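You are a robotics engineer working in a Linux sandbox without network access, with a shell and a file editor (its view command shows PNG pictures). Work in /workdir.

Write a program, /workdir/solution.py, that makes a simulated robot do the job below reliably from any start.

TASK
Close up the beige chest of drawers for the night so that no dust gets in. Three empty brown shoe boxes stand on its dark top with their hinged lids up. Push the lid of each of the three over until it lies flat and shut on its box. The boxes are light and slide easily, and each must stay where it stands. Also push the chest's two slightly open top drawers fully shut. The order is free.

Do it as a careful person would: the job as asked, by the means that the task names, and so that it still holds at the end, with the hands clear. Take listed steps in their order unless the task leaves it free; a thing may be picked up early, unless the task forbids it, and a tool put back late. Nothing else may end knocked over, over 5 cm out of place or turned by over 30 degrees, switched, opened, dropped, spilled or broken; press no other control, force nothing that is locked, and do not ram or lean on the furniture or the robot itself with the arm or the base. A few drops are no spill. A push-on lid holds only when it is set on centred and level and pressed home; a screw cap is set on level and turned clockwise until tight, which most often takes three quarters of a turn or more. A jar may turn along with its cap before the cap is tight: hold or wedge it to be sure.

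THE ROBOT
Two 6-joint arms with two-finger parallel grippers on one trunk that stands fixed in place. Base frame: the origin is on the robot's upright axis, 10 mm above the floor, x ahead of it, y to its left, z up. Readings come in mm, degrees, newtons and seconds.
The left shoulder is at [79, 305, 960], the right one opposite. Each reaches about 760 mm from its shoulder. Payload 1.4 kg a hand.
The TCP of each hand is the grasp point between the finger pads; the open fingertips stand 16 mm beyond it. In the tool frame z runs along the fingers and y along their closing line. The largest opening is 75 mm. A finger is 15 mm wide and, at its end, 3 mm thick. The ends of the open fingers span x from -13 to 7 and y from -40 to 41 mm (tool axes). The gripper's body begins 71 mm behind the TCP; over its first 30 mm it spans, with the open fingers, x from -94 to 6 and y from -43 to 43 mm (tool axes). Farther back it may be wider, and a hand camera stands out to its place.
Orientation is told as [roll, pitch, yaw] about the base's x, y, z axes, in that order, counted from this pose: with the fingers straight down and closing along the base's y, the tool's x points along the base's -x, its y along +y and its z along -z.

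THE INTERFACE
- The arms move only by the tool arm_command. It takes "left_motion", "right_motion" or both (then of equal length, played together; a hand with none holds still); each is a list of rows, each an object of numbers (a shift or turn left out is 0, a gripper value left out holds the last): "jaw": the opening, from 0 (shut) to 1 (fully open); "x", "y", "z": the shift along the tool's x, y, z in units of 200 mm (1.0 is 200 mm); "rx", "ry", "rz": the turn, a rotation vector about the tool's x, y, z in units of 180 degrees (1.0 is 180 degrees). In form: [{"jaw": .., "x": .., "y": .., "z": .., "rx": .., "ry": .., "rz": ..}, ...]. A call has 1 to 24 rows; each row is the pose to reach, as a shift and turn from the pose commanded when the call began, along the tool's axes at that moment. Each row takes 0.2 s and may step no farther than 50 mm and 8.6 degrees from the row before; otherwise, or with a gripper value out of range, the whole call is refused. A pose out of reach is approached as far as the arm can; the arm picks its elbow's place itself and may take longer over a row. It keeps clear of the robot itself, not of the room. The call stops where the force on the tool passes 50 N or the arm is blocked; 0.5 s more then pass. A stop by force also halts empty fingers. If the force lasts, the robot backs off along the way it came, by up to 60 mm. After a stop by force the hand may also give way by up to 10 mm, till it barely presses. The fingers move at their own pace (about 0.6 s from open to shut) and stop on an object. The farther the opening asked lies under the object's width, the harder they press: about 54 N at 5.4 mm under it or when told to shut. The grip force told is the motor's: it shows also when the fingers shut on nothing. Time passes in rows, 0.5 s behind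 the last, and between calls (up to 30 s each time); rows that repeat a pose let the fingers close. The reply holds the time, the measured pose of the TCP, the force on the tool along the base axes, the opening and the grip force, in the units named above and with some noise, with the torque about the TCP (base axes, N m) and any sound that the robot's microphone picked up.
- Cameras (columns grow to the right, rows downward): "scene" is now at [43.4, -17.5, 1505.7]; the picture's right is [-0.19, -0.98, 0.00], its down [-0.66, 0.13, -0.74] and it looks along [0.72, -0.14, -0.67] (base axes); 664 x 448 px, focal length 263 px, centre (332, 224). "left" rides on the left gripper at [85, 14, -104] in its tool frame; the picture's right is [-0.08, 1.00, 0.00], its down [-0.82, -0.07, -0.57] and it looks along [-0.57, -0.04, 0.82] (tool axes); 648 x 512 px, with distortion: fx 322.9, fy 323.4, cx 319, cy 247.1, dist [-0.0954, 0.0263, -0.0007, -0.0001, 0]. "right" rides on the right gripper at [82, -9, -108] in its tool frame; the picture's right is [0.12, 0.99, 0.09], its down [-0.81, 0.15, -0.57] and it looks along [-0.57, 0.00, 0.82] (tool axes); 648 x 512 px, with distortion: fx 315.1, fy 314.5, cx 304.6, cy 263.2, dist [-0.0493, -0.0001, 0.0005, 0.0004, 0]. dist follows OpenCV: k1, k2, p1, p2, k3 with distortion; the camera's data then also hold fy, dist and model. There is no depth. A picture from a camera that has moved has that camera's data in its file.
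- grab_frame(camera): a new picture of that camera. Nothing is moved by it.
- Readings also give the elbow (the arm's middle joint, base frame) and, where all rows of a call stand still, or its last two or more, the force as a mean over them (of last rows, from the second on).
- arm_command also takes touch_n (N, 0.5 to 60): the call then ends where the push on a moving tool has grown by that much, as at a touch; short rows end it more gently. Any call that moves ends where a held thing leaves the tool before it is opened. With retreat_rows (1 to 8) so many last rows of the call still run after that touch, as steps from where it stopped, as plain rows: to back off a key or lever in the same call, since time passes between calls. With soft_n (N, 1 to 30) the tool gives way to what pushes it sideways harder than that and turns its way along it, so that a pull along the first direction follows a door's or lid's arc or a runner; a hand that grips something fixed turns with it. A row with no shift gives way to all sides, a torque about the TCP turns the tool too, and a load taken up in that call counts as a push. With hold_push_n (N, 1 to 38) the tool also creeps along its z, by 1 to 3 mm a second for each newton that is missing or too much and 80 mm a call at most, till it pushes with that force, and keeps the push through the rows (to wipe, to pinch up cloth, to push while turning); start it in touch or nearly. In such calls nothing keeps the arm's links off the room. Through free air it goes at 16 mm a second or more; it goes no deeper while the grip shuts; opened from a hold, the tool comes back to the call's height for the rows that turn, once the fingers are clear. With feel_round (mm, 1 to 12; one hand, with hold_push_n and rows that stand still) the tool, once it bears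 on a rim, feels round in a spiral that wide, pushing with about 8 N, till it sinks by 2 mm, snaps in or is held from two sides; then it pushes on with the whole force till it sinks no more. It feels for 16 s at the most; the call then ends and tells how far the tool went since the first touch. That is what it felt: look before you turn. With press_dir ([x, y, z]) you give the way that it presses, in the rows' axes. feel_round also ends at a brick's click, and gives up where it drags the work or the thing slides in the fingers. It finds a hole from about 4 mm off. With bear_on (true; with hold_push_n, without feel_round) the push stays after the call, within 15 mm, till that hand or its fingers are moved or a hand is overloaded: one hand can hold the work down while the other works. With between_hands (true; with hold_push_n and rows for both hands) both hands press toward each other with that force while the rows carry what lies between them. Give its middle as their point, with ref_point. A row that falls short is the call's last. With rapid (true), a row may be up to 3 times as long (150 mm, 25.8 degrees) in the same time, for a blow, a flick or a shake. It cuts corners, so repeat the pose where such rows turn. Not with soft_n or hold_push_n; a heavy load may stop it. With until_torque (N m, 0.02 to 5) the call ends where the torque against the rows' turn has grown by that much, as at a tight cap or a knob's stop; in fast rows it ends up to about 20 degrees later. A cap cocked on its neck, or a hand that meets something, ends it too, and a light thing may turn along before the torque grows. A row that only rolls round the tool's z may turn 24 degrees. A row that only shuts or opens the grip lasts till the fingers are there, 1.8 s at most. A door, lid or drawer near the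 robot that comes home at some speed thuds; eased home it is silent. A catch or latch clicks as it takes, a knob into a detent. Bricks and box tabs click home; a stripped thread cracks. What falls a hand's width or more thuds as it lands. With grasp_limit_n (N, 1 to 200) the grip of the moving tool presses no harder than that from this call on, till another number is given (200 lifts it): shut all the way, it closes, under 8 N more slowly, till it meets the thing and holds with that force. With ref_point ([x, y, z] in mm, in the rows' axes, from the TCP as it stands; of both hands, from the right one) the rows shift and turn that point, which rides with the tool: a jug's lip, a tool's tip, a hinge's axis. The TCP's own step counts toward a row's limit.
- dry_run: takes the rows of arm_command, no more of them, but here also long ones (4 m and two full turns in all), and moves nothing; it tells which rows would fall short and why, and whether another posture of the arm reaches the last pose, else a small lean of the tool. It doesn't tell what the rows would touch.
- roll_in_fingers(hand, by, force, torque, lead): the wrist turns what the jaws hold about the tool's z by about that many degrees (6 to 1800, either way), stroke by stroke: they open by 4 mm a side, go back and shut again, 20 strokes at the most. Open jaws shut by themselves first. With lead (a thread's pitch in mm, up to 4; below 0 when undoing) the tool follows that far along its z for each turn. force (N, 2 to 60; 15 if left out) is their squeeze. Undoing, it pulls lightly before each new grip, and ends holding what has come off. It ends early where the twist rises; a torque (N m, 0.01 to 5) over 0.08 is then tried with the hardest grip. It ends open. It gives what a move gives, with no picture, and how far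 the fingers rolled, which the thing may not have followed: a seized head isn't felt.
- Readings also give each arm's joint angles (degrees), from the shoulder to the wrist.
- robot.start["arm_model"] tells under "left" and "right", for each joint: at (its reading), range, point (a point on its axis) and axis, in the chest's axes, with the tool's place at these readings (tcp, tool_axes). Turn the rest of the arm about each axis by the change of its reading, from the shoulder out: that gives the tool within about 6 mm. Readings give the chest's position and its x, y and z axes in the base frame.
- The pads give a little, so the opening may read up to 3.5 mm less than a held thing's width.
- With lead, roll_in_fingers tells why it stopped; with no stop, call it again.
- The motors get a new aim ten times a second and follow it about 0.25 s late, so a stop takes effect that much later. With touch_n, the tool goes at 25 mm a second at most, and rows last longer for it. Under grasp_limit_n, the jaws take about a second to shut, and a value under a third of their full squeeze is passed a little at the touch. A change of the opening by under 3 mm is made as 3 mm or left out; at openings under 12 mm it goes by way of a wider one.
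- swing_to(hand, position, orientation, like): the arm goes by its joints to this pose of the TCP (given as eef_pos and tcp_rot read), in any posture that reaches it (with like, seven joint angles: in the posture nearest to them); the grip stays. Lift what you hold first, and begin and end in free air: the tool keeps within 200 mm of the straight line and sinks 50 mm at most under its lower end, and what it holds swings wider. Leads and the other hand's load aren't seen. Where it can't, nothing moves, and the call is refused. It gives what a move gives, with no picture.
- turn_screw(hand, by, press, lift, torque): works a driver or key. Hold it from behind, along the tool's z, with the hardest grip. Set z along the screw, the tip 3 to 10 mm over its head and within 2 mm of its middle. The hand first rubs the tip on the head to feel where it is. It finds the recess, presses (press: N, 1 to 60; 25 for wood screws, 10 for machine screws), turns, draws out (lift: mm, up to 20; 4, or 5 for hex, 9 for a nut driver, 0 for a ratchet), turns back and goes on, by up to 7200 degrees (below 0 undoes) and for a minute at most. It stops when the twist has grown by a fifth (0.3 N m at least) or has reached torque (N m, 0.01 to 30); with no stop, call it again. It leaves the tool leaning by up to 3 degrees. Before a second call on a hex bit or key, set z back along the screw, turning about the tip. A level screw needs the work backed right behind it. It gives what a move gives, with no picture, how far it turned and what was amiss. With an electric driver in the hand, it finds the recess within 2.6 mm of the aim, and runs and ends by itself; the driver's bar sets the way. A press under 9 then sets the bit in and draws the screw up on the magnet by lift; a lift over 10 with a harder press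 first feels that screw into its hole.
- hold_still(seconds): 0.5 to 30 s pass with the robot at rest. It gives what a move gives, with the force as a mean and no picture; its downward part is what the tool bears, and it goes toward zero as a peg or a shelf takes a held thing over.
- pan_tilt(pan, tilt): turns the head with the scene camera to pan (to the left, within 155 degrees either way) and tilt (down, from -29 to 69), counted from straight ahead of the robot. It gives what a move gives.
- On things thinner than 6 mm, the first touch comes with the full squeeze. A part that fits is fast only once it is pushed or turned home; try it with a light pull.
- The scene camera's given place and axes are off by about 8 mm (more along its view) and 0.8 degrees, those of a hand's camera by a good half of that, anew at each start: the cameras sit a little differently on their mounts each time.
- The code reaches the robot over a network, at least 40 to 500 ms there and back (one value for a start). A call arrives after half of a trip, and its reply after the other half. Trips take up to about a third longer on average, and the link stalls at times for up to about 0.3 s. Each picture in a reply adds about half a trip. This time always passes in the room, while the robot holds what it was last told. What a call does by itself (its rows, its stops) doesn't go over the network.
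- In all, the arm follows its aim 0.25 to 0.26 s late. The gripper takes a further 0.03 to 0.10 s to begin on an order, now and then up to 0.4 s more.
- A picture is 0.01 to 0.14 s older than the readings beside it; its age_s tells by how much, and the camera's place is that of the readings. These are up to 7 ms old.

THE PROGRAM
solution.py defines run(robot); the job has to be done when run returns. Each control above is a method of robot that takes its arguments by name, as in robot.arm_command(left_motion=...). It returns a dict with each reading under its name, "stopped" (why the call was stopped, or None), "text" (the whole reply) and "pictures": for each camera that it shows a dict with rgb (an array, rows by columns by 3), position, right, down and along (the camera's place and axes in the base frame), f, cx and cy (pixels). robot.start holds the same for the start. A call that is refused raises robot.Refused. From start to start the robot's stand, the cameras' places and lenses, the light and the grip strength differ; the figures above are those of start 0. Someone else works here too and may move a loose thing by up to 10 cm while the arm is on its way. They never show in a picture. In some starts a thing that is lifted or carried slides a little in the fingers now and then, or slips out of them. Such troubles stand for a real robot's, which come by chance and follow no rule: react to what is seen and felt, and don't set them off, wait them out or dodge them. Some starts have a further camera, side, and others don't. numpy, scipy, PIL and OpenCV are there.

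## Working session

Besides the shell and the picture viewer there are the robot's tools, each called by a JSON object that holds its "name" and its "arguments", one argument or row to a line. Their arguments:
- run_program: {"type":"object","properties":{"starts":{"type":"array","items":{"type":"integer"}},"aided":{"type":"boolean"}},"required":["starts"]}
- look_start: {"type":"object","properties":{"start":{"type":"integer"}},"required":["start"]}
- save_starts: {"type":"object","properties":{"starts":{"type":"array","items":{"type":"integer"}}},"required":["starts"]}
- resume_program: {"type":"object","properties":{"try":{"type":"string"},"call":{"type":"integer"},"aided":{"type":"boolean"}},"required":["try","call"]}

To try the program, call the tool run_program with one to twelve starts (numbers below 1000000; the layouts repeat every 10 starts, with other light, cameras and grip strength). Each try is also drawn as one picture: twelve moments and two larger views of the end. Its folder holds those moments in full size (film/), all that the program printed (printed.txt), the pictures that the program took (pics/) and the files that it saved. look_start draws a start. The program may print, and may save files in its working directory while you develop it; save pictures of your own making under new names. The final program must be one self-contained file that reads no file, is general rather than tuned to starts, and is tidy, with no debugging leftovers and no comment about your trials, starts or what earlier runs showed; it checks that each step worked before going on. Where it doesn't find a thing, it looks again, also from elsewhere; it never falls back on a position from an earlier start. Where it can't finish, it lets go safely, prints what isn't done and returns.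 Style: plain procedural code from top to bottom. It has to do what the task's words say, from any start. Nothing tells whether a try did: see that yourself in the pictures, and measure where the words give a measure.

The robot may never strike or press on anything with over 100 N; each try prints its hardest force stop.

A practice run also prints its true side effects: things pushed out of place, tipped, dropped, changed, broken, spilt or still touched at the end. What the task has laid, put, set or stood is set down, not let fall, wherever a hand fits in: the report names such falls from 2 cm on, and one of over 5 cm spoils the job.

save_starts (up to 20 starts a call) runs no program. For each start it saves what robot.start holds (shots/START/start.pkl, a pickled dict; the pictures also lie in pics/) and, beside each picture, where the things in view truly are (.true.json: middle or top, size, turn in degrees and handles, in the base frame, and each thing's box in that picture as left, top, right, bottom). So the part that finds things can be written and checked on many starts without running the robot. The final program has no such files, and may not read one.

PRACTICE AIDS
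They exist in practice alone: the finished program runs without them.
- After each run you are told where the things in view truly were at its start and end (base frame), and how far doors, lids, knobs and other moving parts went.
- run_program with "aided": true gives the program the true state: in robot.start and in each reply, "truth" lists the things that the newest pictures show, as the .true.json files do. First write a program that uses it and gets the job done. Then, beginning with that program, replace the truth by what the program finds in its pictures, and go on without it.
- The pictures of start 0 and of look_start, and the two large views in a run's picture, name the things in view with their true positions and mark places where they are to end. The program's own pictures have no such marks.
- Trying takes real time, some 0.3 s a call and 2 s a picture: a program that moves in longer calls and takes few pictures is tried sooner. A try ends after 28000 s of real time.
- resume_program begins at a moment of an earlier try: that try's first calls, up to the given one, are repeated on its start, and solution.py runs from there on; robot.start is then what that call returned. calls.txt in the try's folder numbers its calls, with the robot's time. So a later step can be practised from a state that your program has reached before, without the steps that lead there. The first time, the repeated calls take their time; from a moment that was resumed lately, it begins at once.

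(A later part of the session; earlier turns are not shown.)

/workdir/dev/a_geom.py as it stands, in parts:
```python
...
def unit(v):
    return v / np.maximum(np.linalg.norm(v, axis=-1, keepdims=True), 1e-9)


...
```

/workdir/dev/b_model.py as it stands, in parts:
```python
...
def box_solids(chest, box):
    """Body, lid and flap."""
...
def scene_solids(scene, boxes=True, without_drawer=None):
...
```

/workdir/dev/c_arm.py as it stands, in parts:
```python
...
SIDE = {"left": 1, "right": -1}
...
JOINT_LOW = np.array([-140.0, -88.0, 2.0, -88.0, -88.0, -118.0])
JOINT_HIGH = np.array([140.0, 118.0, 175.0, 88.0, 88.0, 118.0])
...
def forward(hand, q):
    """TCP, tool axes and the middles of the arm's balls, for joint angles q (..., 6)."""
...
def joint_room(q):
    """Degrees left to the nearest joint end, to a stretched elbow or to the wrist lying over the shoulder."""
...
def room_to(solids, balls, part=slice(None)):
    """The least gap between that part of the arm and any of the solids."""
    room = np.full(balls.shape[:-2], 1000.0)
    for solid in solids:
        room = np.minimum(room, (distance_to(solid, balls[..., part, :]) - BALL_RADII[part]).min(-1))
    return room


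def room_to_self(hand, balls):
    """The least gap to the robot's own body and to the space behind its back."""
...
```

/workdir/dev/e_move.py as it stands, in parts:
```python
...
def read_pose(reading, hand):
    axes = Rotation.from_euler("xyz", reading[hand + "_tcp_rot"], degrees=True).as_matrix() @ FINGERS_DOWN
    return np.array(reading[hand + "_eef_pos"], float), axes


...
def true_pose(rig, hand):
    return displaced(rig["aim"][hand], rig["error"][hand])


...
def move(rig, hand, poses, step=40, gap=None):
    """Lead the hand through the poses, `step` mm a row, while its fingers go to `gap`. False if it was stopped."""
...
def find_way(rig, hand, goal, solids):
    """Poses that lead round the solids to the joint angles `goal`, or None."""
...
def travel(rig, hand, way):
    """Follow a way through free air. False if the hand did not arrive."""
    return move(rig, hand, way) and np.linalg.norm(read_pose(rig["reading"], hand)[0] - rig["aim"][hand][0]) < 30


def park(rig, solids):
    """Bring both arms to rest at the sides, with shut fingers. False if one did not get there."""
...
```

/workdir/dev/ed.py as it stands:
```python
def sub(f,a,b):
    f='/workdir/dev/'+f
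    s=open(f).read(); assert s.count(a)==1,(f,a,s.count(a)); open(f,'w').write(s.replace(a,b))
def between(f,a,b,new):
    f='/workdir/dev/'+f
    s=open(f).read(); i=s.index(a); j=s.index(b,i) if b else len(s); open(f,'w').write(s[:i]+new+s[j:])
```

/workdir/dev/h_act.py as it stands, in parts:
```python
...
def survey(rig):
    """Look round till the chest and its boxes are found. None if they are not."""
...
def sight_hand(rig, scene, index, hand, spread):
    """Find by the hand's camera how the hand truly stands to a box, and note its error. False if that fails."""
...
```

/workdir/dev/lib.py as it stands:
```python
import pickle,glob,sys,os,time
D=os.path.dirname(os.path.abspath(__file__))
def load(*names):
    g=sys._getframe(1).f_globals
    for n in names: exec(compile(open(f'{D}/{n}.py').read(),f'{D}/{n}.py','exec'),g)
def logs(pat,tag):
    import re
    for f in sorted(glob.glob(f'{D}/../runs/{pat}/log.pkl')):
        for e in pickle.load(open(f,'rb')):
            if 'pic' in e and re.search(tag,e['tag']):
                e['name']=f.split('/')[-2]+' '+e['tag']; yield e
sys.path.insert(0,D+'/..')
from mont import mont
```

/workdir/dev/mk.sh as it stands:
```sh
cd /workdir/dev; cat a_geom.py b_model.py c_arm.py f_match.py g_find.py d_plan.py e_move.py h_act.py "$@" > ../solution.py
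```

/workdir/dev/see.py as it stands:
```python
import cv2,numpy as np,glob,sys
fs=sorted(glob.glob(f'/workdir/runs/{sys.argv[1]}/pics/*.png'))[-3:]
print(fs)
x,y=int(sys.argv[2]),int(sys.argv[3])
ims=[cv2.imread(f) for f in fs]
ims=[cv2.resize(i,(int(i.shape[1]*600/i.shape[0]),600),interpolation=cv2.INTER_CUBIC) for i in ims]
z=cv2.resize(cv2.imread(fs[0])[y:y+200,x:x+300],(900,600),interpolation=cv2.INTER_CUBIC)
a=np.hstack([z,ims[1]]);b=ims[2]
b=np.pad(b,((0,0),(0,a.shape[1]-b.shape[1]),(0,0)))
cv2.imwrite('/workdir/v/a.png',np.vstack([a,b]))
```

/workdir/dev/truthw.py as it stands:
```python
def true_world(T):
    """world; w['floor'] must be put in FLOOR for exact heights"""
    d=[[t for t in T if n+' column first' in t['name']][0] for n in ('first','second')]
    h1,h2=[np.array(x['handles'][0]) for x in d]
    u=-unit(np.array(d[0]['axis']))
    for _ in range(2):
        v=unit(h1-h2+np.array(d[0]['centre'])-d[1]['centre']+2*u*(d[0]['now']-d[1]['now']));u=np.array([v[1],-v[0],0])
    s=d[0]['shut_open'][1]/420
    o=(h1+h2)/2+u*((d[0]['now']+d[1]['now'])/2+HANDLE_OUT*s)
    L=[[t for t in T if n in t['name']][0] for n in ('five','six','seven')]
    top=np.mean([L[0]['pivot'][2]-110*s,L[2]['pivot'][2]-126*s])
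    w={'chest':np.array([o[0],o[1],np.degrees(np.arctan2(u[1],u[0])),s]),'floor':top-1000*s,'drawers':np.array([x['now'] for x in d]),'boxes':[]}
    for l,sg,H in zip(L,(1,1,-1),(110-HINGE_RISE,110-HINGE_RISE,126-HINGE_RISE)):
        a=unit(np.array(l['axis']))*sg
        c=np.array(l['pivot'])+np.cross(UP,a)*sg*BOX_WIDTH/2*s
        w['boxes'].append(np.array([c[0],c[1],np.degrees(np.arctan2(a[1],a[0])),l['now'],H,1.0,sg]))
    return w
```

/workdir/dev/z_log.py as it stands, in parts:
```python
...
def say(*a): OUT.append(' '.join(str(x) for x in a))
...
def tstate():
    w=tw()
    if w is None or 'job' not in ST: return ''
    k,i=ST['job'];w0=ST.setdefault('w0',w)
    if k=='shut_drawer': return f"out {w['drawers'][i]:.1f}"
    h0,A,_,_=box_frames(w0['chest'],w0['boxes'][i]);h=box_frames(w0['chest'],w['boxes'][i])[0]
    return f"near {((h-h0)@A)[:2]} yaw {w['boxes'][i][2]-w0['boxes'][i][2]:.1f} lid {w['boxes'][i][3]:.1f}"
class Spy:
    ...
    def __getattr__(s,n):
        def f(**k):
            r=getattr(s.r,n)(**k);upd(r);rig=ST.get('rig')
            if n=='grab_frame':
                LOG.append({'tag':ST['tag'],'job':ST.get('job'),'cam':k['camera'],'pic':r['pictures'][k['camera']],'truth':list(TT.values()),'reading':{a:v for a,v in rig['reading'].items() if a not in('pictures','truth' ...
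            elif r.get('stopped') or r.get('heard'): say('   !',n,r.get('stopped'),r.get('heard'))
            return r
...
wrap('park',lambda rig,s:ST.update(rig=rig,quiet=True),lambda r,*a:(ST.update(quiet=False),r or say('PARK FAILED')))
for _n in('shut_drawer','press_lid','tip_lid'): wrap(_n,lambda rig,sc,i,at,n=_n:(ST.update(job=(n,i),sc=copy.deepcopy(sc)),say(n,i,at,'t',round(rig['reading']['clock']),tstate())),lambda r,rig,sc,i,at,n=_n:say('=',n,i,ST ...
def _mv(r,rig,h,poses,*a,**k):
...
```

{"name": "resume_program", "arguments": {
  "try": "016_start2909",
  "call": 143
}}

```text
start 2909: the program ran to its end; ended at 315 s after 3 calls; force stops 0; side effects: open box was pushed out of place; picture: runs/022_start2909/film.png
truly, at the start (base frame, mm): size thirty-five praia box lid middle [574.0, 206.0, 1171.0], turned to 89.9 degrees (shut 0.0, open 165.0); size thirty-seven praia box lid middle [572.0, -143.0, 1186.0], turned to 93.0 degrees (shut 0.0, open 165.0); size thirty-six praia box lid middle [584.0, -89.0, 1169.0], turned to 101.8 degrees (shut 0.0, open 165.0); insole chest second column first drawer middle [579.0, -206.0, 789.0], slid to 57.4 (shut 0.0, open 402.0); insole chest first column first drawer middle [575.0, 260.0, 789.0], slid to 57.4 (shut 0.0, open 402.0); insole middle [559.0, -322.0, 736.0], turned -177.0 degrees; shoe box middle [578.0, -241.0, 1011.0], turned 4.0 degrees; insole middle [558.0, -207.0, 736.0], turned -179.0 degrees; shoe box middle [573.0, 299.0, 1003.0], turned -180.0 degrees; insole middle [557.0, -92.0, 736.0], turned -178.0 degrees; insole middle [553.0, 375.0, 736.0], turned -178.0 degrees
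truly, at the end (base frame, mm): size thirty-five praia box lid middle [560.0, 242.0, 1053.0], turned to -0.0 degrees (shut 0.0, open 165.0); size thirty-seven praia box lid middle [585.0, -256.0, 1068.0], turned to -0.0 degrees (shut 0.0, open 165.0); size thirty-six praia box lid middle [569.0, 42.0, 1082.0], turned to 14.4 degrees (shut 0.0, open 165.0); insole chest second column first drawer middle [636.0, -206.0, 789.0], slid to -0.0 (shut 0.0, open 402.0); insole chest first column first drawer middle [632.0, 261.0, 789.0], slid to -0.0 (shut 0.0, open 402.0); shoe box middle [560.0, 224.0, 1003.0], turned 180.0 degrees; shoe box middle [569.0, 27.0, 1003.0], turned 180.0 degrees; shoe box middle [583.0, -238.0, 1011.0], turned 6.0 degrees
truly, parts that move: size thirty-five praia box lid turns from 0 (shut) to 165 (open) degrees: 89.9 at the start, -0 to 89.9 on the way, -0 at the end; size thirty-seven praia box lid turns from 0 (shut) to 165 (open) degrees: 93 at the start, -0 to 93 on the way, -0 at the end; size thirty-six praia box lid turns from 0 (shut) to 165 (open) degrees: 101.8 at the start, 14.4 to 102 on the way, 14.4 at the end; insole chest second column first drawer slides from 0 (shut) to 402 (open) mm: 57.4 at the start, -0 to 57.4 on the way, -0 at the end; insole chest first column first drawer slides from 0 (shut) to 402 (open) mm: 57.4 at the start, -0 to 57.4 on the way, -0 at the end; insole chest first column second drawer slides from 0 (shut) to 402 (open) mm: 0 at the start, 0 to 0 on the way, 0 at the end
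clock: 314.5
left_eef_pos: [590.2, 157.1, 1166.8]
left_tcp_rot: [45.5, -28.3, -89.8]
left_contact_force: [5.5, -1.8, 1.6]
left_wrist_torque: [0.04, 0.12, 0.01]
left_finger_gap: 0.0
left_gripper_force: 40.7
left_joint angles: [17.1, 40.2, 0.0, 19.8, 68.4, 83.9, -57.7]
left_elbow: [242.0, 243.9, 1161.9]
left hand out of reach, approached as far as the arm can: row 21 (row 21: the arm can't take that pose from this posture; short by 12.0 mm and 2.0 degrees)
right_eef_pos: [68.1, -530.4, 1018.6]
right_tcp_rot: [1.0, -14.8, -91.0]
right_contact_force: [1.6, 0.1, 1.2]
right_wrist_torque: [-0.06, 0.08, -0.09]
right_finger_gap: 0.0
right_gripper_force: 36.6
right_joint angles: [-88.6, -12.4, 0.0, 106.0, 71.5, 89.6, 2.3]
right_elbow: [58.9, -262.8, 1217.9]
left joints allow a turn about the tool's z of: [60.0, 0.0]
chest position: [-0.1, 0.1, 960.0]
chest axes: [[1.0, 0.0, 0.0], [0.0, 1.0, 0.0], [0.0, 0.0, 1.0]]
head pan, tilt: [3.0, 46.7]
```

```bash
cd /workdir; sh dev/mk.sh; python dev/see.py 022_start2909 0 200
```

```text
['/workdir/runs/022_start2909/pics/178_scene.png', '/workdir/runs/022_start2909/pics/179_left.png', '/workdir/runs/022_start2909/pics/180_side.png']
```

View /workdir/v/a.png

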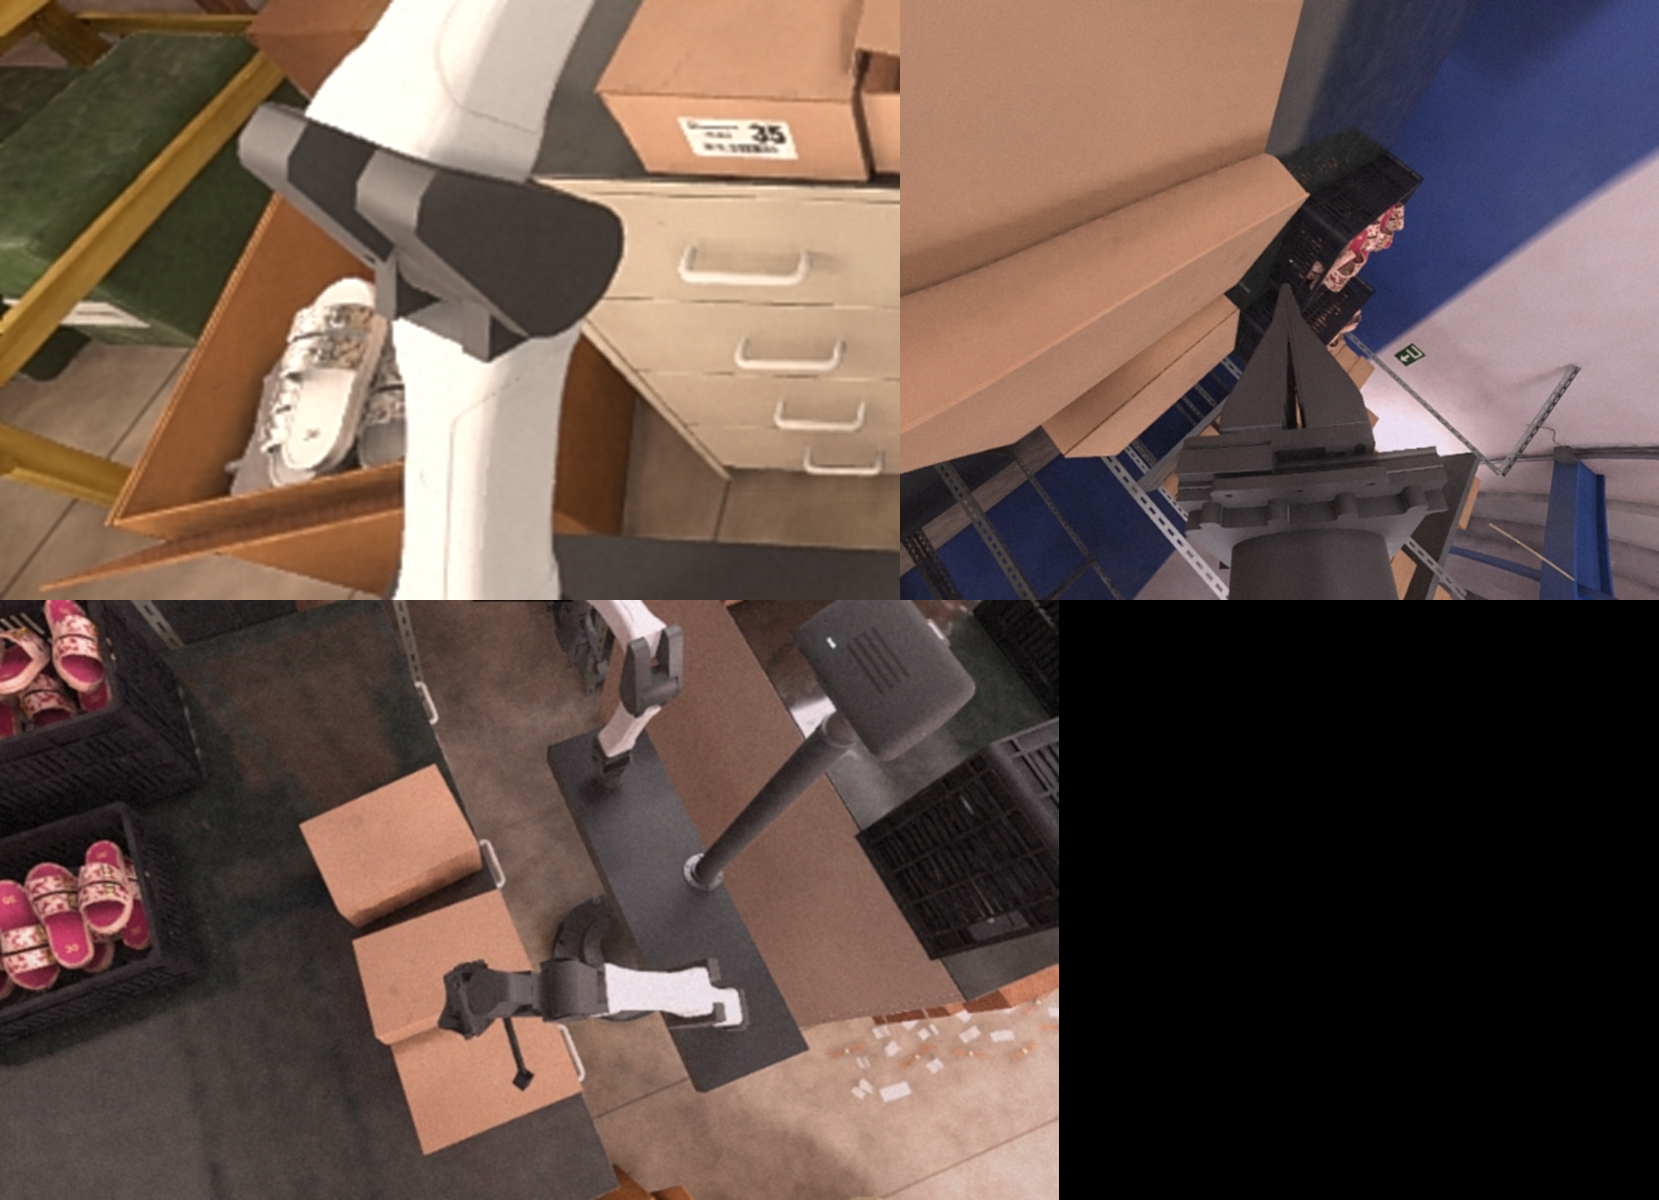

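```bash
cd /workdir/dev; python - <<'E'
from ed import *
sub('z_log.py',"say('=',n,i,ST.get('hand'),tstate())","say('=',n,i,ST.get('hand'),tstate(),'err',rig['error'][ST.get('hand') or 'left'])")
sub('z_log.py',"            elif r.get('stopped') or r.get('heard')","            elif 'out of reach' in r['text']: say('   ! REACH',[l for l in r['text'].split('\\n') if 'out of reach' in l],[k for k in r if 'reach' in k])\n            elif r.get('stopped') or r.get('heard')")
E
sh mk.sh truthw.py z_log.py
```

```text
(no output)
```

{"name": "run_program", "arguments": {
  "starts": [2909],
  "aided": true
}}

```text
start 2909: the program ran to its end; ended at 227 s after 101 calls; force stops 0; side effects: none; picture: runs/023_start2909/film.png
truly, at the start (base frame, mm): size thirty-five praia box lid middle [574.0, 206.0, 1171.0], turned to 89.9 degrees (shut 0.0, open 165.0); size thirty-seven praia box lid middle [572.0, -143.0, 1186.0], turned to 93.0 degrees (shut 0.0, open 165.0); size thirty-six praia box lid middle [584.0, -89.0, 1169.0], turned to 101.8 degrees (shut 0.0, open 165.0); insole chest second column first drawer middle [579.0, -206.0, 789.0], slid to 57.4 (shut 0.0, open 402.0); insole chest first column first drawer middle [575.0, 260.0, 789.0], slid to 57.4 (shut 0.0, open 402.0); insole middle [559.0, -322.0, 736.0], turned -177.0 degrees; shoe box middle [578.0, -241.0, 1011.0], turned 4.0 degrees; insole middle [558.0, -207.0, 736.0], turned -179.0 degrees; shoe box middle [573.0, 299.0, 1003.0], turned -180.0 degrees; insole middle [557.0, -92.0, 736.0], turned -178.0 degrees; insole middle [553.0, 375.0, 736.0], turned -178.0 degrees
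truly, at the end (base frame, mm): size thirty-five praia box lid middle [569.0, 314.0, 1053.0], turned to -0.0 degrees (shut 0.0, open 165.0); size thirty-seven praia box lid middle [572.0, -143.0, 1186.0], turned to 93.0 degrees (shut 0.0, open 165.0); size thirty-six praia box lid middle [579.0, 35.0, 1098.0], turned to 23.1 degrees (shut 0.0, open 165.0); insole chest second column first drawer middle [636.0, -206.0, 789.0], slid to -0.0 (shut 0.0, open 402.0); insole chest first column first drawer middle [632.0, 261.0, 789.0], slid to -0.0 (shut 0.0, open 402.0); shoe last middle [-385.0, 201.0, 1015.0], turned -90.0 degrees
truly, parts that move: size thirty-five praia box lid turns from 0 (shut) to 165 (open) degrees: 89.9 at the start, -0 to 89.9 on the way, -0 at the end; size thirty-seven praia box lid turns from 0 (shut) to 165 (open) degrees: 93 at the start, 93 to 93 on the way, 93 at the end; size thirty-six praia box lid turns from 0 (shut) to 165 (open) degrees: 101.8 at the start, 23.1 to 102 on the way, 23.1 at the end; insole chest second column first drawer slides from 0 (shut) to 402 (open) mm: 57.4 at the start, -0 to 57.4 on the way, -0 at the end; insole chest first column first drawer slides from 0 (shut) to 402 (open) mm: 57.4 at the start, -0 to 57.4 on the way, -0 at the end; insole chest first column second drawer slides from 0 (shut) to 402 (open) mm: 0 at the start, 0 to 0 on the way, 0 at the end; insole chest second column second drawer slides from 0 (shut) to 402 (open) mm: 0 at the start, 0 to 0 on the way, 0 at the end
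Stopped: I could not get a clear view to check the last step.
Not done: the lid of box 2 from the left was not seen to be shut.
Not done: the lid of box 3 from the left was not seen to be shut.
END [-0. -0.] [-0.  23.1 93. ] moved [5.3 4.4 0. ] yaw [-4.  -2.9  0. ]
```

```bash
cd /workdir; sh dev/mk.sh; f=$(ls -d runs/*_start2909 | tail -1); awk '/^tip_lid 0/,/^tip_lid 1/' $f/trace.txt | tr -s ' ' | cut -c1-175; grep -E 'REACH|FAIL|^= ' $f/trace.txt | tr -s ' '
```

```text
tip_lid 0 0 t 91 near [0. 0.] yaw 0.0 lid 89.9
 mv near [0. 0.] yaw 0.0 lid 89.9 gap 0.0 F [1.4 1.5 2.3] lag [-1.6 -0.5 -3. ] [ 0.1 0.1 -0. 0.8 -0.8 0.3]
 mv near [0. 0.] yaw 0.0 lid 89.9 gap 65.8 F [ 0.7 -0.3 1.2] lag [-1.8 0.1 -0.9] [-0.3 -0.3 0.2 0.2 0.1 0.1]
 sight True [146. 95.3] err [-43.7 5.4 7.5 -2.2 -2.7 0.4] moved [-39.2 2.8 14.2]
 mv near [0. 0.] yaw 0.0 lid 89.9 gap 65.8 F [ 0.1 -0.4 1.6] lag [-1.1 0.4 2.4] [-0.2 -0.2 -0.4 0.5 0.4 -0.5]
 sight True [140. 98.6] err [-42.9 5.8 5.9 -2.7 -3.1 0.9] moved [ 1. 1.5 -0.6]
 watch [-0.1 -1.1] [ 0.2 90.3] [62. 82.1] aside 2.5 | true near [0. 0.] yaw 0.0 lid 89.9
 mv near [0. 0.] yaw 0.0 lid 89.9 gap 36.8 F [-3.5 0.4 -2.4] lag [-2.7 -1.1 -6. ] [-0.5 -0.3 0.8 0.3 0.5 -0.2]
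 mv near [0. 0.] yaw 0.0 lid 89.9 gap 21.7 F [-2.9 1. -1.4] lag [-3.9 -0.6 -5.1] [-0.5 -0.6 1. 0.3 0.8 -0.2]
 mv near [-0. -1.] yaw 0.0 lid 89.9 gap 7.7 F [ 0. -1.3 -0.4] lag [-2.2 -1.4 -1.3] [-0.4 -0.3 0.2 0.3 0.5 0.2]
 mv near [-1.1 -9.6] yaw -0.6 lid 75.6 gap 7.3 F [ 2.5 -0.9 2.1] lag [ 0.6 -1.4 -1.1] [-0.4 0.3 -0.2 0.1 0.4 0.4]
 watch [ 0.3 -10.1] [-0.1 76.1] [32. 79.1] aside 5.6 | true near [-1.1 -9.6] yaw -0.6 lid 75.6
 mv near [-6.8 8.2] yaw -2.9 lid 61.2 gap 5.9 F [ 2.7 -1.4 2.3] lag [ 2. -2.6 1.3] [-0.3 0.5 -0.7 0.2 -0.2 0.3]
 watch [-5.4 7.7] [-2.3 61.8] [49. 83.] aside 1.7 | true near [-6.8 8.2] yaw -2.9 lid 61.2
 mv near [-12.5 14.6] yaw -4.6 lid 43.8 gap 6.3 F [-0.1 0.4 4. ] lag [-0.3 -0.9 3. ] [-0.3 -0.3 -0.4 0.4 0.5 0.8]
 watch [-11. 14.7] [-4.4 44.3] [72. 93.5] aside -0.4 | true near [-12.5 14.6] yaw -4.6 lid 43.8
 mv near [-10.8 6.7] yaw -3.4 lid 26.0 gap 6.3 F [ 0.2 -1.4 3.3] lag [ 0.3 -0. 0.2] [-0.3 -0.2 -0.4 0.9 0.7 1. ]
 watch [-8.5 7. ] [-3.3 27.1] [79. 94.8] aside 1.5 | true near [-10.8 6.7] yaw -3.4 lid 26.0
 mv near [-10.7 7.1] yaw -4.0 lid 26.0 gap 37.4 F [ 0.3 -1.9 -1.8] lag [-0.2 -1. -5.5] [-0.1 0.3 0.4 -0. -0. -0.1]
 mv near [-10.7 7.1] yaw -4.0 lid 26.0 gap 37.4 F [ 2.3 -0.4 0.5] lag [ 2.9 -0. 5. ] [-0.4 0.5 -0.6 -0.8 0.6 -0.4]
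= tip_lid 0 left near [-10.7 7.1] yaw -4.0 lid 26.0 err [-42.6 3.8 4. -2.8 -5.1 -1.4]
 look (array([ 1.3, -0.1]), array([ 26.4, 102.4, 93.5])) true (array([-0., -0.]), array([ 26. , 101.8, 93. ]))
press_lid 0 0 t 130 near [-10.7 7.1] yaw -4.0 lid 26.0
 mv near [-10.7 7.1] yaw -4.0 lid 26.0 gap 0.0 F [9. 2.3 7.5] lag [ 0.9 0.2 -3.4] [-0. 0.1 0.4 -0.3 0.1 -0.5]
 ! arm_command None thud
 mv near [-10.7 7.1] yaw -4.0 lid -0.0 gap 0.0 F [4.8 1.5 6.3] lag [ 7.1 1.7 13.2] [ 0.1 -0.2 -1.1 -1.5 -0.2 -0.3]
 mv near [-10.7 7.1] yaw -4.0 lid -0.0 gap 0.0 F [0.6 0.5 6.4] lag [24.5 4. 46.5] [ 0.2 -2.2 -1.8 -6.2 -0.7 1.2]
 mv near [-10.7 7.1] yaw -4.0 lid -0.0 gap 0.0 F [1.9 0. 6.5] lag [24.8 3.6 48. ] [ 0.1 -2.1 -2.3 -5.8 -0.7 1.1]
 mv near [-10.7 7.1] yaw -4.0 lid -0.0 gap 0.0 F [5.4 1.2 4.1] lag [ 1.1 0.5 -9.1] [-0.1 0.8 0.1 0.7 0.2 0.4]
= press_lid 0 left near [-10.7 7.1] yaw -4.0 lid -0.0 err [-42.6 3.8 4. -2.8 -5.1 -1.4]
 look (array([ 1.4, -0.2]), array([ 0.7, 102.4, 93.6])) true (array([-0., -0.]), array([ -0. , 101.8, 93. ]))
tip_lid 1 0 t 157 near [0. 0.] yaw 0.0 lid 101.8
= shut_drawer 0 left out -0.0 err [0. 0. 0. 0. 0. 0.]
= shut_drawer 1 left out -0.0 err [0. 0. 0. 0. 0. 0.]
= tip_lid 0 left near [-10.7 7.1] yaw -4.0 lid 26.0 err [-42.6 3.8 4. -2.8 -5.1 -1.4]
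= press_lid 0 left near [-10.7 7.1] yaw -4.0 lid -0.0 err [-42.6 3.8 4. -2.8 -5.1 -1.4]
= tip_lid 1 right near [-7.9 4.3] yaw -2.9 lid 23.1 err [ 2.6 13.3 -4.4 -0.9 -0.5 -1. ]
 ! REACH ["left hand out of reach, approached as far as the arm can: row 24 (row 24: the arm can't take that pose from this posture; short by 11.0 mm and 1.0 degrees)"] ['left hand out of reach, approached as far as the arm can']
 ! REACH ["left hand out of reach, approached as far as the arm can: row 2 (row 2: the arm can't take that pose from this posture; short by 22.0 mm and 3.0 degrees)"] ['left hand out of reach, approached as far as the arm can']
= press_lid 1 left near [-7.9 4.3] yaw -2.9 lid 23.1 err [-42.6 3.8 4. -2.8 -5.1 -1.4]
PARK FAILED
```

```bash
cd /workdir/dev; cat t_replay.py; cat f_match.py; cat draw.py
```

```text
from lib import *
import json
load('a_geom','b_model','c_arm','f_match','g_find','d_plan','e_move','h_act','draw','truthw')
def pic(run,n,cam='scene'):
    f=f'{D}/../runs/{run}/pics/{int(n):03d}_{cam}';p=json.load(open(f+'.json'));p['rgb']=cv2.imread(f+'.png')[:,:,::-1].copy();return p
_fb=fit_box
def fit_box(*a):
    r=_fb(*a);SH.append(r[1]);return r
if __name__=='__main__':
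    run,first,*ns=sys.argv[1:];ims=[]
    sc=find_chest(make_view(pic(run,first)));print(sc)
    for k,n in enumerate(ns):
        SH=[];p=pic(run,n);view,fresh=make_view(p),copy.deepcopy(sc)
        fit_chest(view, fresh);find_drawers(levelled(view, fresh["tilt"]), fresh);c=fit_chest(view,fresh);v=levelled(view, fresh["tilt"]);ok=(find_boxes_again if sc['boxes'] else find_boxes)(v, fresh)
        print(n,round(c,2),np.array(SH[-3:]),fresh['chest'],fresh['tilt'],fresh['drawers'],np.array(fresh['boxes']).round(1).tolist())
        if ok and c>WELL_SEEN: sc=fresh
        pickle.dump(sc,open(f'/tmp/sc_{run}_{n}.pkl','wb'));ims.append(draw(p['rgb'] is not None and p,[scene_model(v,fresh)],z=1))
    cv2.imwrite(D+'/../v/a.png',mont(ims,2,664,448))
# ---------------------------------------------------------------- matching outlines to pictures
#
# An outline is an array of straight lines (..., line, end, xyz) with one kind for each line:
# the first five kinds lie on edges in the picture, the others across patches of a colour.
# A border has its light or brown side on its left.

EDGE, DARK_LINE, LIGHT_LINE, LIGHT_BORDER, BROWN_BORDER, BEIGE, DARK, BROWN, NOT_BROWN = range(9)
DIRECTIONS = 12


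def edge_masks(smooth, clear):
    """For each direction, the clear pixels on an edge that runs about that way."""
    dx, dy = [(1000 * cv2.Sobel(smooth, cv2.CV_32F, *order)).astype(np.int16) for order in ((1, 0), (0, 1))]
    edges = clear & (cv2.Canny(dx, dy, 80, 160, L2gradient=True) > 0)
    doubled = ((dx + 1j * dy) ** 2).sum(-1)
    doubled = np.angle(cv2.GaussianBlur(doubled.real, (0, 0), 1) + 1j * cv2.GaussianBlur(doubled.imag, (0, 0), 1))
    return [edges & (np.cos(doubled - 2 * np.pi * k / DIRECTIONS) < -0.87) for k in range(DIRECTIONS)]


def make_view(picture, covers=()):
    """A picture's camera and colours, and each pixel's distance to edges of each direction and to each colour.

    `covers` are the corners of convex things before the lens; the pixels behind them are left out.
    """
    view = {"place": np.array(picture["position"], float),
            "axes": np.array([picture["right"], picture["down"], picture["along"]], float).T,
            "focal": np.array([picture["f"], picture.get("fy", picture["f"])]),
            "centre": np.array([picture["cx"], picture["cy"]]),
            "dist": picture.get("dist")}
    clear = np.pad(np.ones(np.subtract(picture["rgb"].shape[:2], 6), np.uint8), 3)
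    for corners in covers:
        cv2.fillConvexPoly(clear, cv2.convexHull(project(view, corners).astype(np.int32)), 0)
    rgb = np.log(cv2.GaussianBlur(picture["rgb"].astype(np.float32), (0, 0), 0.7) + 60)
    red, green, blue = np.moveaxis(rgb, -1, 0)
    light = rgb.mean(-1)
    colours = np.dstack([light, cv2.GaussianBlur(np.dstack([2 * (red - green), green - blue]), (0, 0), 0.8)])
    smooth = cv2.GaussianBlur(colours, (0, 0), 0.7)
    pale = smooth[light >= np.percentile(light, 70)]
    white = [np.median(pale[:, 0]), *np.percentile(pale[:, 1:], 25, 0)]
    brightness, redness, yellowness = np.moveaxis(smooth - white, -1, 0)
    brown = (redness > 0.14) & (yellowness > -0.06)
    beige = (brightness > -0.3) & (yellowness > -0.1) & ~brown
    masks = edge_masks(smooth, clear > 0) + [beige, brightness < -0.35, brown, ~brown]
    return {**view, "clear": clear > 0,
            "colours": np.dstack([colours, np.clip(redness / 0.26, 0, 1)]).astype(np.float32),
            "distances": np.array([cv2.distanceTransform((~mask).astype(np.uint8), cv2.DIST_L2, 3) for mask in masks])}


def shifted(view, error, pivot):
    """The view with its camera moved by error[:3] (mm) and turned about a pivot by error[3:] (degrees, base axes)."""
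    twist = Rotation.from_rotvec(error[..., 3:], degrees=True).as_matrix()
    return {**view, "place": pivot + twist @ (view["place"] - pivot) + error[..., :3], "axes": twist @ view["axes"]}


def project(view, points):
    """Pixels of points (..., point, xyz)."""
    rays = (points - view["place"][..., None, :]) @ view["axes"]
    flat = rays[..., :2] / np.maximum(rays[..., 2:], 1)
    if view["dist"] is not None:
        k1, k2, p1, p2, k3 = view["dist"]
        r2 = np.minimum((flat ** 2).sum(-1, keepdims=True), 3)
        flat = flat * (1 + r2 * (k1 + r2 * (k2 + r2 * k3)) + 2 * flat @ [[p2], [p1]]) + r2 * [p2, p1]
    return flat * view["focal"] + view["centre"]


def cells(view, pixels):
    """The nearest rows and columns within the picture."""
    height, width = view["clear"].shape
    whole = np.rint(pixels).astype(int)
    return np.clip(whole[..., 1], 0, height - 1), np.clip(whole[..., 0], 0, width - 1)


def in_sight(view, points, solids):
    """Which points lie in the picture and behind none of the solids."""
    seen = view["clear"][cells(view, project(view, points))]
    starts = points + 5 * unit(view["place"] - points)
    for middle, axes, half in solids:
        way = (view["place"] - starts) @ axes + 1e-9
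        cuts = [(sign * np.maximum(half - 1.5, 0.1) - (starts - middle) @ axes) / way for sign in (-1, 1)]
        seen &= np.maximum(np.minimum(*cuts).max(-1), 0) > np.minimum(np.maximum(*cuts).min(-1), 1)
    return seen


def layers(run, kinds):
    """Which of a view's distance maps belongs to each line, from its run in the picture and its kind."""
    direction = np.rint(np.arctan2(run[..., 1], run[..., 0]) / np.pi * DIRECTIONS).astype(int) % DIRECTIONS
    return np.where(kinds < BEIGE, direction, DIRECTIONS + kinds - BEIGE)


def misfit(view, lines, kinds, reach, unseen=0.7):
    """How far outlines are from what the picture shows: 0 if right on it, 1 if `reach` pixels off, else `unseen`."""
    first, last = [project(view, lines[..., end, :]).astype(np.float32) for end in (0, 1)]
    layer, costs = layers(last - first, kinds), []
    for share in (0.1, 0.3, 0.5, 0.7, 0.9):
        row, column = cells(view, first + share * (last - first))
        off = np.minimum(view["distances"][layer, row, column] / reach, 1)
        costs.append(np.where(view["clear"][row, column], off, unseen).mean(-1))
    return np.mean(costs, 0)


def search(cost, low, high, count, reach):
    """Ten parameter sets between low and high with a low cost(parameters, reach), by ever narrower random draws."""
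    random = np.random.default_rng(0)
    low, high = np.array(low, float), np.array(high, float)
    tries = random.uniform(low, high, (count, len(low)))
    best = tries[np.argsort(np.hstack([cost(part, reach) for part in np.split(tries, count // 1000)]))[:count // 200]]
    step = 0.4 * (high - low) / count ** (1 / np.count_nonzero(high - low))
    for narrow in np.geomspace(1, 0.2, 12):
        tries = np.clip(best + step * narrow * random.normal(size=(24, *best.shape)), low, high)
        tries[0] = best
        costs = cost(tries.reshape(-1, len(low)), reach * narrow).reshape(tries.shape[:2])
        best = tries[costs.argmin(0), np.arange(len(best))][np.argsort(costs.min(0))[:max(len(best) * 3 // 4, 10)]]
    return best[:10]


def colours_at(view, pixels):
    return cv2.remap(view["colours"], pixels.astype(np.float32), None, cv2.INTER_CUBIC, borderMode=cv2.BORDER_REPLICATE)


def nearest_edges(view, pixels, normals, kinds, reach):
    """How far along its normal the best edge of its kind lies from each pixel, and how distinct that is (0 to 1)."""
    steps = np.arange(-reach - 3, reach + 3.1, 0.25)
    across = pixels[:, None] + steps[:, None] * normals[:, None]
    beside = normals[:, None, ::-1] * [1, -1]
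    profile = np.mean([colours_at(view, across + k * beside) for k in range(-2, 3)], 0)
    change = profile[:, 16:-8] - profile[:, 8:-16]
    contrast = np.linalg.norm(change[..., :3], axis=-1)
    sides = np.array([profile[:, :-24, 0], profile[:, 24:, 0]]) - profile[:, 12:-12, 0]
    response = np.choose(kinds[:, None], [contrast, 2 * sides.min(0), -2 * sides.max(0), change[..., 0] / 2,
                                          3 * contrast * change[..., 3]])
    peaks = (response[:, 1:-1] >= response[:, :-2]) & (response[:, 1:-1] > response[:, 2:])
    strength = peaks * np.tanh(np.maximum(response[:, 1:-1] - 0.02, 0) / 0.1)
    steps = steps[13:-13]
    best = (strength * np.exp(-0.7 * (steps / reach) ** 2)).argmax(1)
    return steps[best], strength[np.arange(len(best)), best]


def samples(view, lines, solids):
    """Spots in sight, a few pixels apart, on the lines: their lines' numbers, the weights of its ends and its run."""
    run = project(view, lines[:, 1]) - project(view, lines[:, 0])
    counts = np.clip(np.linalg.norm(run, axis=-1) / 4, 2, 60).astype(int)
    which = np.repeat(np.arange(len(lines)), counts)
    share = np.hstack([(np.arange(count) + 0.5) / count for count in counts])
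    weights = np.stack([1 - share, share], -1)[..., None]
    seen = in_sight(view, (lines[which] * weights).sum(1), solids)
    return which[seen], weights[seen], run[which[seen]]


def refine(model, guess, spread, reach, expected=None):
    """Adjust parameters, known within `spread` of the expected or guessed ones, till the outline lies on the edges.

    model(parameters) gives a view, lines, their kinds and the solids that may hide them.
    """
    values, spread = np.array(guess, float), np.array(spread, float)
    expected = values if expected is None else expected
    for window in np.geomspace(reach, 2, 6).round():
        view, lines, kinds, solids = model(values)
        on_edges = kinds < BEIGE
        which, weights, run = samples(view, lines[on_edges], solids)
        if len(which) < 10:
            break
        nearby = map(model, np.vstack([values, values + 0.01 * np.diag(spread)]))
        pixels, *nudged = [project(v, (ends[on_edges][which] * weights).sum(1)) for v, ends, _, _ in nearby]
        normals = unit(run[:, ::-1] * [1, -1])
        slopes = ((nudged - pixels) * normals).sum(-1) / 0.01
        offsets, strength = nearest_edges(view, pixels, normals, kinds[on_edges][which], window)
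        step = np.zeros(len(values))
        for _ in range(6):
            weighted = slopes * strength / (1 + ((offsets - step @ slopes) / (0.5 * window)) ** 2) ** 2
            step = np.linalg.solve(weighted @ slopes.T + np.eye(len(step)),
                                   weighted @ offsets - (values - expected) / np.maximum(spread, 1e-9))
        values = values + step * spread
    return values


def evidence(view, lines, kinds, solids):
    """How much in the picture speaks for an outline, less what speaks against it, and the share that is borne out."""
    which, weights, run = samples(view, lines, solids)
    row, column = cells(view, project(view, (lines[which] * weights).sum(1)))
    borne_out = view["distances"][layers(run, kinds[which]), row, column] < 2.5
    spots = np.unique((row // 5 * 1000 + column // 5)[borne_out & (kinds[which] < BEIGE)])
    return len(spots) - np.count_nonzero(~borne_out), np.count_nonzero(borne_out) / max(len(which), 60)


COL=[(0,255,0),(255,0,255),(0,255,255),(255,200,0),(255,0,0),(0,0,255),(255,255,255),(0,255,255),(255,0,0)]
def draw(pic,items,z=2,regions=False):
    im=cv2.resize(pic['rgb'][:,:,::-1],None,fx=z,fy=z,interpolation=cv2.INTER_CUBIC)
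    for view,lines,kinds,solids in items:
        for l,k in zip(lines,kinds):
            if k>=BEIGE and not regions: continue
            n=int(np.clip(np.linalg.norm(np.diff(project(view,l),axis=0))/3,2,200))
            P=l[0]+(l[1]-l[0])*np.linspace(0,1,n)[:,None]
            for u in project(view,P)[in_sight(view,P,solids)]:
                cv2.circle(im,tuple((((u+.5)*z-.5)*16).astype(int)),12,COL[k],-1,cv2.LINE_AA,4)
    return im
def scene_model(view,w,chest=True):
    parts=[box_lines(w['chest'],b) for b in w['boxes']]
    if chest: parts.append(chest_lines(w['chest'],w['drawers'],w['drawers']>28))
    return view,np.vstack([p[0] for p in parts]),np.hstack([p[1] for p in parts]),hiding_solids(w)
np.set_printoptions(precision=2,suppress=True,linewidth=190)
```

```bash
cd /workdir/dev; cat > x4.py <<'E'
import pickle
def run(robot):
    rig = {"robot": robot, "reading": robot.start, "aim": {hand: read_pose(robot.start, hand) for hand in SIDE},
           "gap": dict.fromkeys(SIDE, 0.0), "error": {hand: np.zeros(6) for hand in SIDE}}
    scene = park(rig, []) and survey(rig)
    solids=scene_solids(scene);rng=np.random.default_rng(1);OUT=[]
    mids=np.array([box_solids(scene['chest'],b)[0][0]+[-60,0,70] for b in scene['boxes']])
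    for hand in SIDE:
        q=rng.uniform(JOINT_LOW,JOINT_HIGH,(150000,6));q=q[joint_room(q)>10]
        tcp,ax,balls=forward(hand,q)
        cam=tcp+ax@[85,0,-105];al=ax@unit(np.array([-.4,0,.9]))
        d=mids[None]-cam[:,None];c=(unit(d)*al[:,None]).sum(-1)
        ok=(room_to(solids,balls)>75)&(room_to_self(hand,balls)>40)&((c>0.88).sum(1)>=2)&(balls[:,:,1].max(1)*(hand=='right')<250)&(balls[:,:,1].min(1)*(hand=='left')>-250)
        q,c=q[ok],c[ok];pick=[np.abs(q[:,1:]-[-35,120,25,0,0]).sum(1).argmin()]
        for _ in range(11): pick.append(np.linalg.norm((q[:,None]-q[pick])*[1.5,2,1.5,1,1,.6],axis=-1).min(1).argmax())
        for k in pick:
            way=find_way(rig,hand,q[k],solids)
            if not(way and travel(rig,hand,way)): print('no way');continue
            move(rig,hand,[way[-1]]*3,12,66)
            if sight_hand(rig,scene,int(c[k].argmax()),hand,(20,3.5)): OUT.append((hand,read_pose(rig['reading'],hand),true_pose(rig,hand)))
            rig['error'][hand][:]=0
        park(rig,solids)
    pickle.dump(OUT,open('cal.pkl','wb'));print(len(OUT))
    raise SystemError('experiment only')
E
sh mk.sh x4.py
```

```text
(no output)
```

{"name": "run_program", "arguments": {
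  "starts": [2909,25],
  "aided": true
}}

```text
start 2909: the program crashed; ended at 283 s after 107 calls; force stops 0; side effects: none; picture: runs/024_start2909/film.png
truly, at the start (base frame, mm): size thirty-five praia box lid middle [574.0, 206.0, 1171.0], turned to 89.9 degrees (shut 0.0, open 165.0); size thirty-seven praia box lid middle [572.0, -143.0, 1186.0], turned to 93.0 degrees (shut 0.0, open 165.0); size thirty-six praia box lid middle [584.0, -89.0, 1169.0], turned to 101.8 degrees (shut 0.0, open 165.0); insole chest second column first drawer middle [579.0, -206.0, 789.0], slid to 57.4 (shut 0.0, open 402.0); insole chest first column first drawer middle [575.0, 260.0, 789.0], slid to 57.4 (shut 0.0, open 402.0); insole middle [559.0, -322.0, 736.0], turned -177.0 degrees; shoe box middle [578.0, -241.0, 1011.0], turned 4.0 degrees; insole middle [558.0, -207.0, 736.0], turned -179.0 degrees; shoe box middle [573.0, 299.0, 1003.0], turned -180.0 degrees; insole middle [557.0, -92.0, 736.0], turned -178.0 degrees; insole middle [553.0, 375.0, 736.0], turned -178.0 degrees
truly, at the end (base frame, mm): size thirty-five praia box lid middle [574.0, 206.0, 1171.0], turned to 89.9 degrees (shut 0.0, open 165.0); size thirty-seven praia box lid middle [572.0, -143.0, 1186.0], turned to 93.0 degrees (shut 0.0, open 165.0); size thirty-six praia box lid middle [584.0, -89.0, 1169.0], turned to 101.8 degrees (shut 0.0, open 165.0); insole chest second column first drawer middle [579.0, -206.0, 789.0], slid to 57.4 (shut 0.0, open 402.0); insole chest first column first drawer middle [575.0, 260.0, 789.0], slid to 57.4 (shut 0.0, open 402.0)
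truly, parts that move: size thirty-five praia box lid turns from 0 (shut) to 165 (open) degrees: 89.9 at the start, 89.9 to 89.9 on the way, 89.9 at the end; size thirty-seven praia box lid turns from 0 (shut) to 165 (open) degrees: 93 at the start, 93 to 93 on the way, 93 at the end; size thirty-six praia box lid turns from 0 (shut) to 165 (open) degrees: 101.8 at the start, 101.8 to 101.8 on the way, 101.8 at the end; insole chest second column first drawer slides from 0 (shut) to 402 (open) mm: 57.4 at the start, 57.4 to 57.4 on the way, 57.4 at the end; insole chest first column first drawer slides from 0 (shut) to 402 (open) mm: 57.4 at the start, 57.4 to 57.4 on the way, 57.4 at the end
no way
no way
22
Traceback (most recent call last):
  File "solution.py", line 1168, in run
    raise SystemError('experiment only')
SystemError: experiment only

start 25: the program crashed; ended at 324 s after 106 calls; force stops 0; side effects: chest a d33 was changed; picture: runs/024_start25/film.png
truly, at the start (base frame, mm): size thirty-five praia box lid middle [577.0, 367.0, 1151.0], turned to 97.0 degrees (shut 0.0, open 165.0); size thirty-seven praia box lid middle [556.0, 67.0, 1165.0], turned to 100.4 degrees (shut 0.0, open 165.0); size thirty-six praia box lid middle [570.0, 135.0, 1151.0], turned to 85.6 degrees (shut 0.0, open 165.0); insole chest second column first drawer middle [557.0, -22.0, 778.0], slid to 56.1 (shut 0.0, open 392.0); insole chest first column first drawer middle [582.0, 433.0, 778.0], slid to 56.1 (shut 0.0, open 392.0); shoe box middle [582.0, 470.0, 988.0], turned 177.0 degrees; shoe box middle [576.0, 216.0, 988.0], turned 176.0 degrees; insole chest third column first drawer middle [587.0, -480.0, 778.0], slid to 0.0 (shut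 0.0, open 392.0); lid middle [655.0, -334.0, 1053.0], turned 71.0 degrees; insole middle [562.0, 434.0, 727.0], turned 175.0 degrees; soda crystals tub middle [655.0, -334.0, 996.0], turned 71.0 degrees
truly, at the end (base frame, mm): size thirty-five praia box lid middle [577.0, 367.0, 1151.0], turned to 97.0 degrees (shut 0.0, open 165.0); size thirty-seven praia box lid middle [556.0, 67.0, 1165.0], turned to 100.4 degrees (shut 0.0, open 165.0); size thirty-six praia box lid middle [570.0, 135.0, 1151.0], turned to 85.6 degrees (shut 0.0, open 165.0); insole chest second column first drawer middle [557.0, -22.0, 778.0], slid to 56.1 (shut 0.0, open 392.0); insole chest first column first drawer middle [582.0, 433.0, 778.0], slid to 56.1 (shut 0.0, open 392.0); shoe last middle [-358.0, 435.0, 1000.0], turned -93.0 degrees; shoe last middle [-357.0, 437.0, 1087.0], turned 87.0 degrees
truly, parts that move: size thirty-five praia box lid turns from 0 (shut) to 165 (open) degrees: 97 at the start, 97 to 97 on the way, 97 at the end; size thirty-seven praia box lid turns from 0 (shut) to 165 (open) degrees: 100.4 at the start, 100.4 to 100.4 on the way, 100.4 at the end; size thirty-six praia box lid turns from 0 (shut) to 165 (open) degrees: 85.6 at the start, 85.6 to 85.6 on the way, 85.6 at the end; insole chest second column first drawer slides from 0 (shut) to 392 (open) mm: 56.1 at the start, 56.1 to 56.1 on the way, 56.1 at the end; insole chest first column first drawer slides from 0 (shut) to 392 (open) mm: 56.1 at the start, 56.1 to 56.1 on the way, 56.1 at the end; insole chest third column first drawer slides from 0 (shut) to 392 (open) mm: 0 at the start, 0 to 0 on the way, 0 at the end; insole chest third column second drawer slides from 0 (shut) to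 392 (open) mm: 0 at the start, 0 to 0 on the way, 0 at the end; insole chest third column third drawer slides from 0 (shut) to 392 (open) mm: 0 at the start, 0 to 0 on the way, 0 at the end
no way
no way
no way
no way
20
Traceback (most recent call last):
  File "solution.py", line 1168, in run
    raise SystemError('experiment only')
SystemError: experiment only
```

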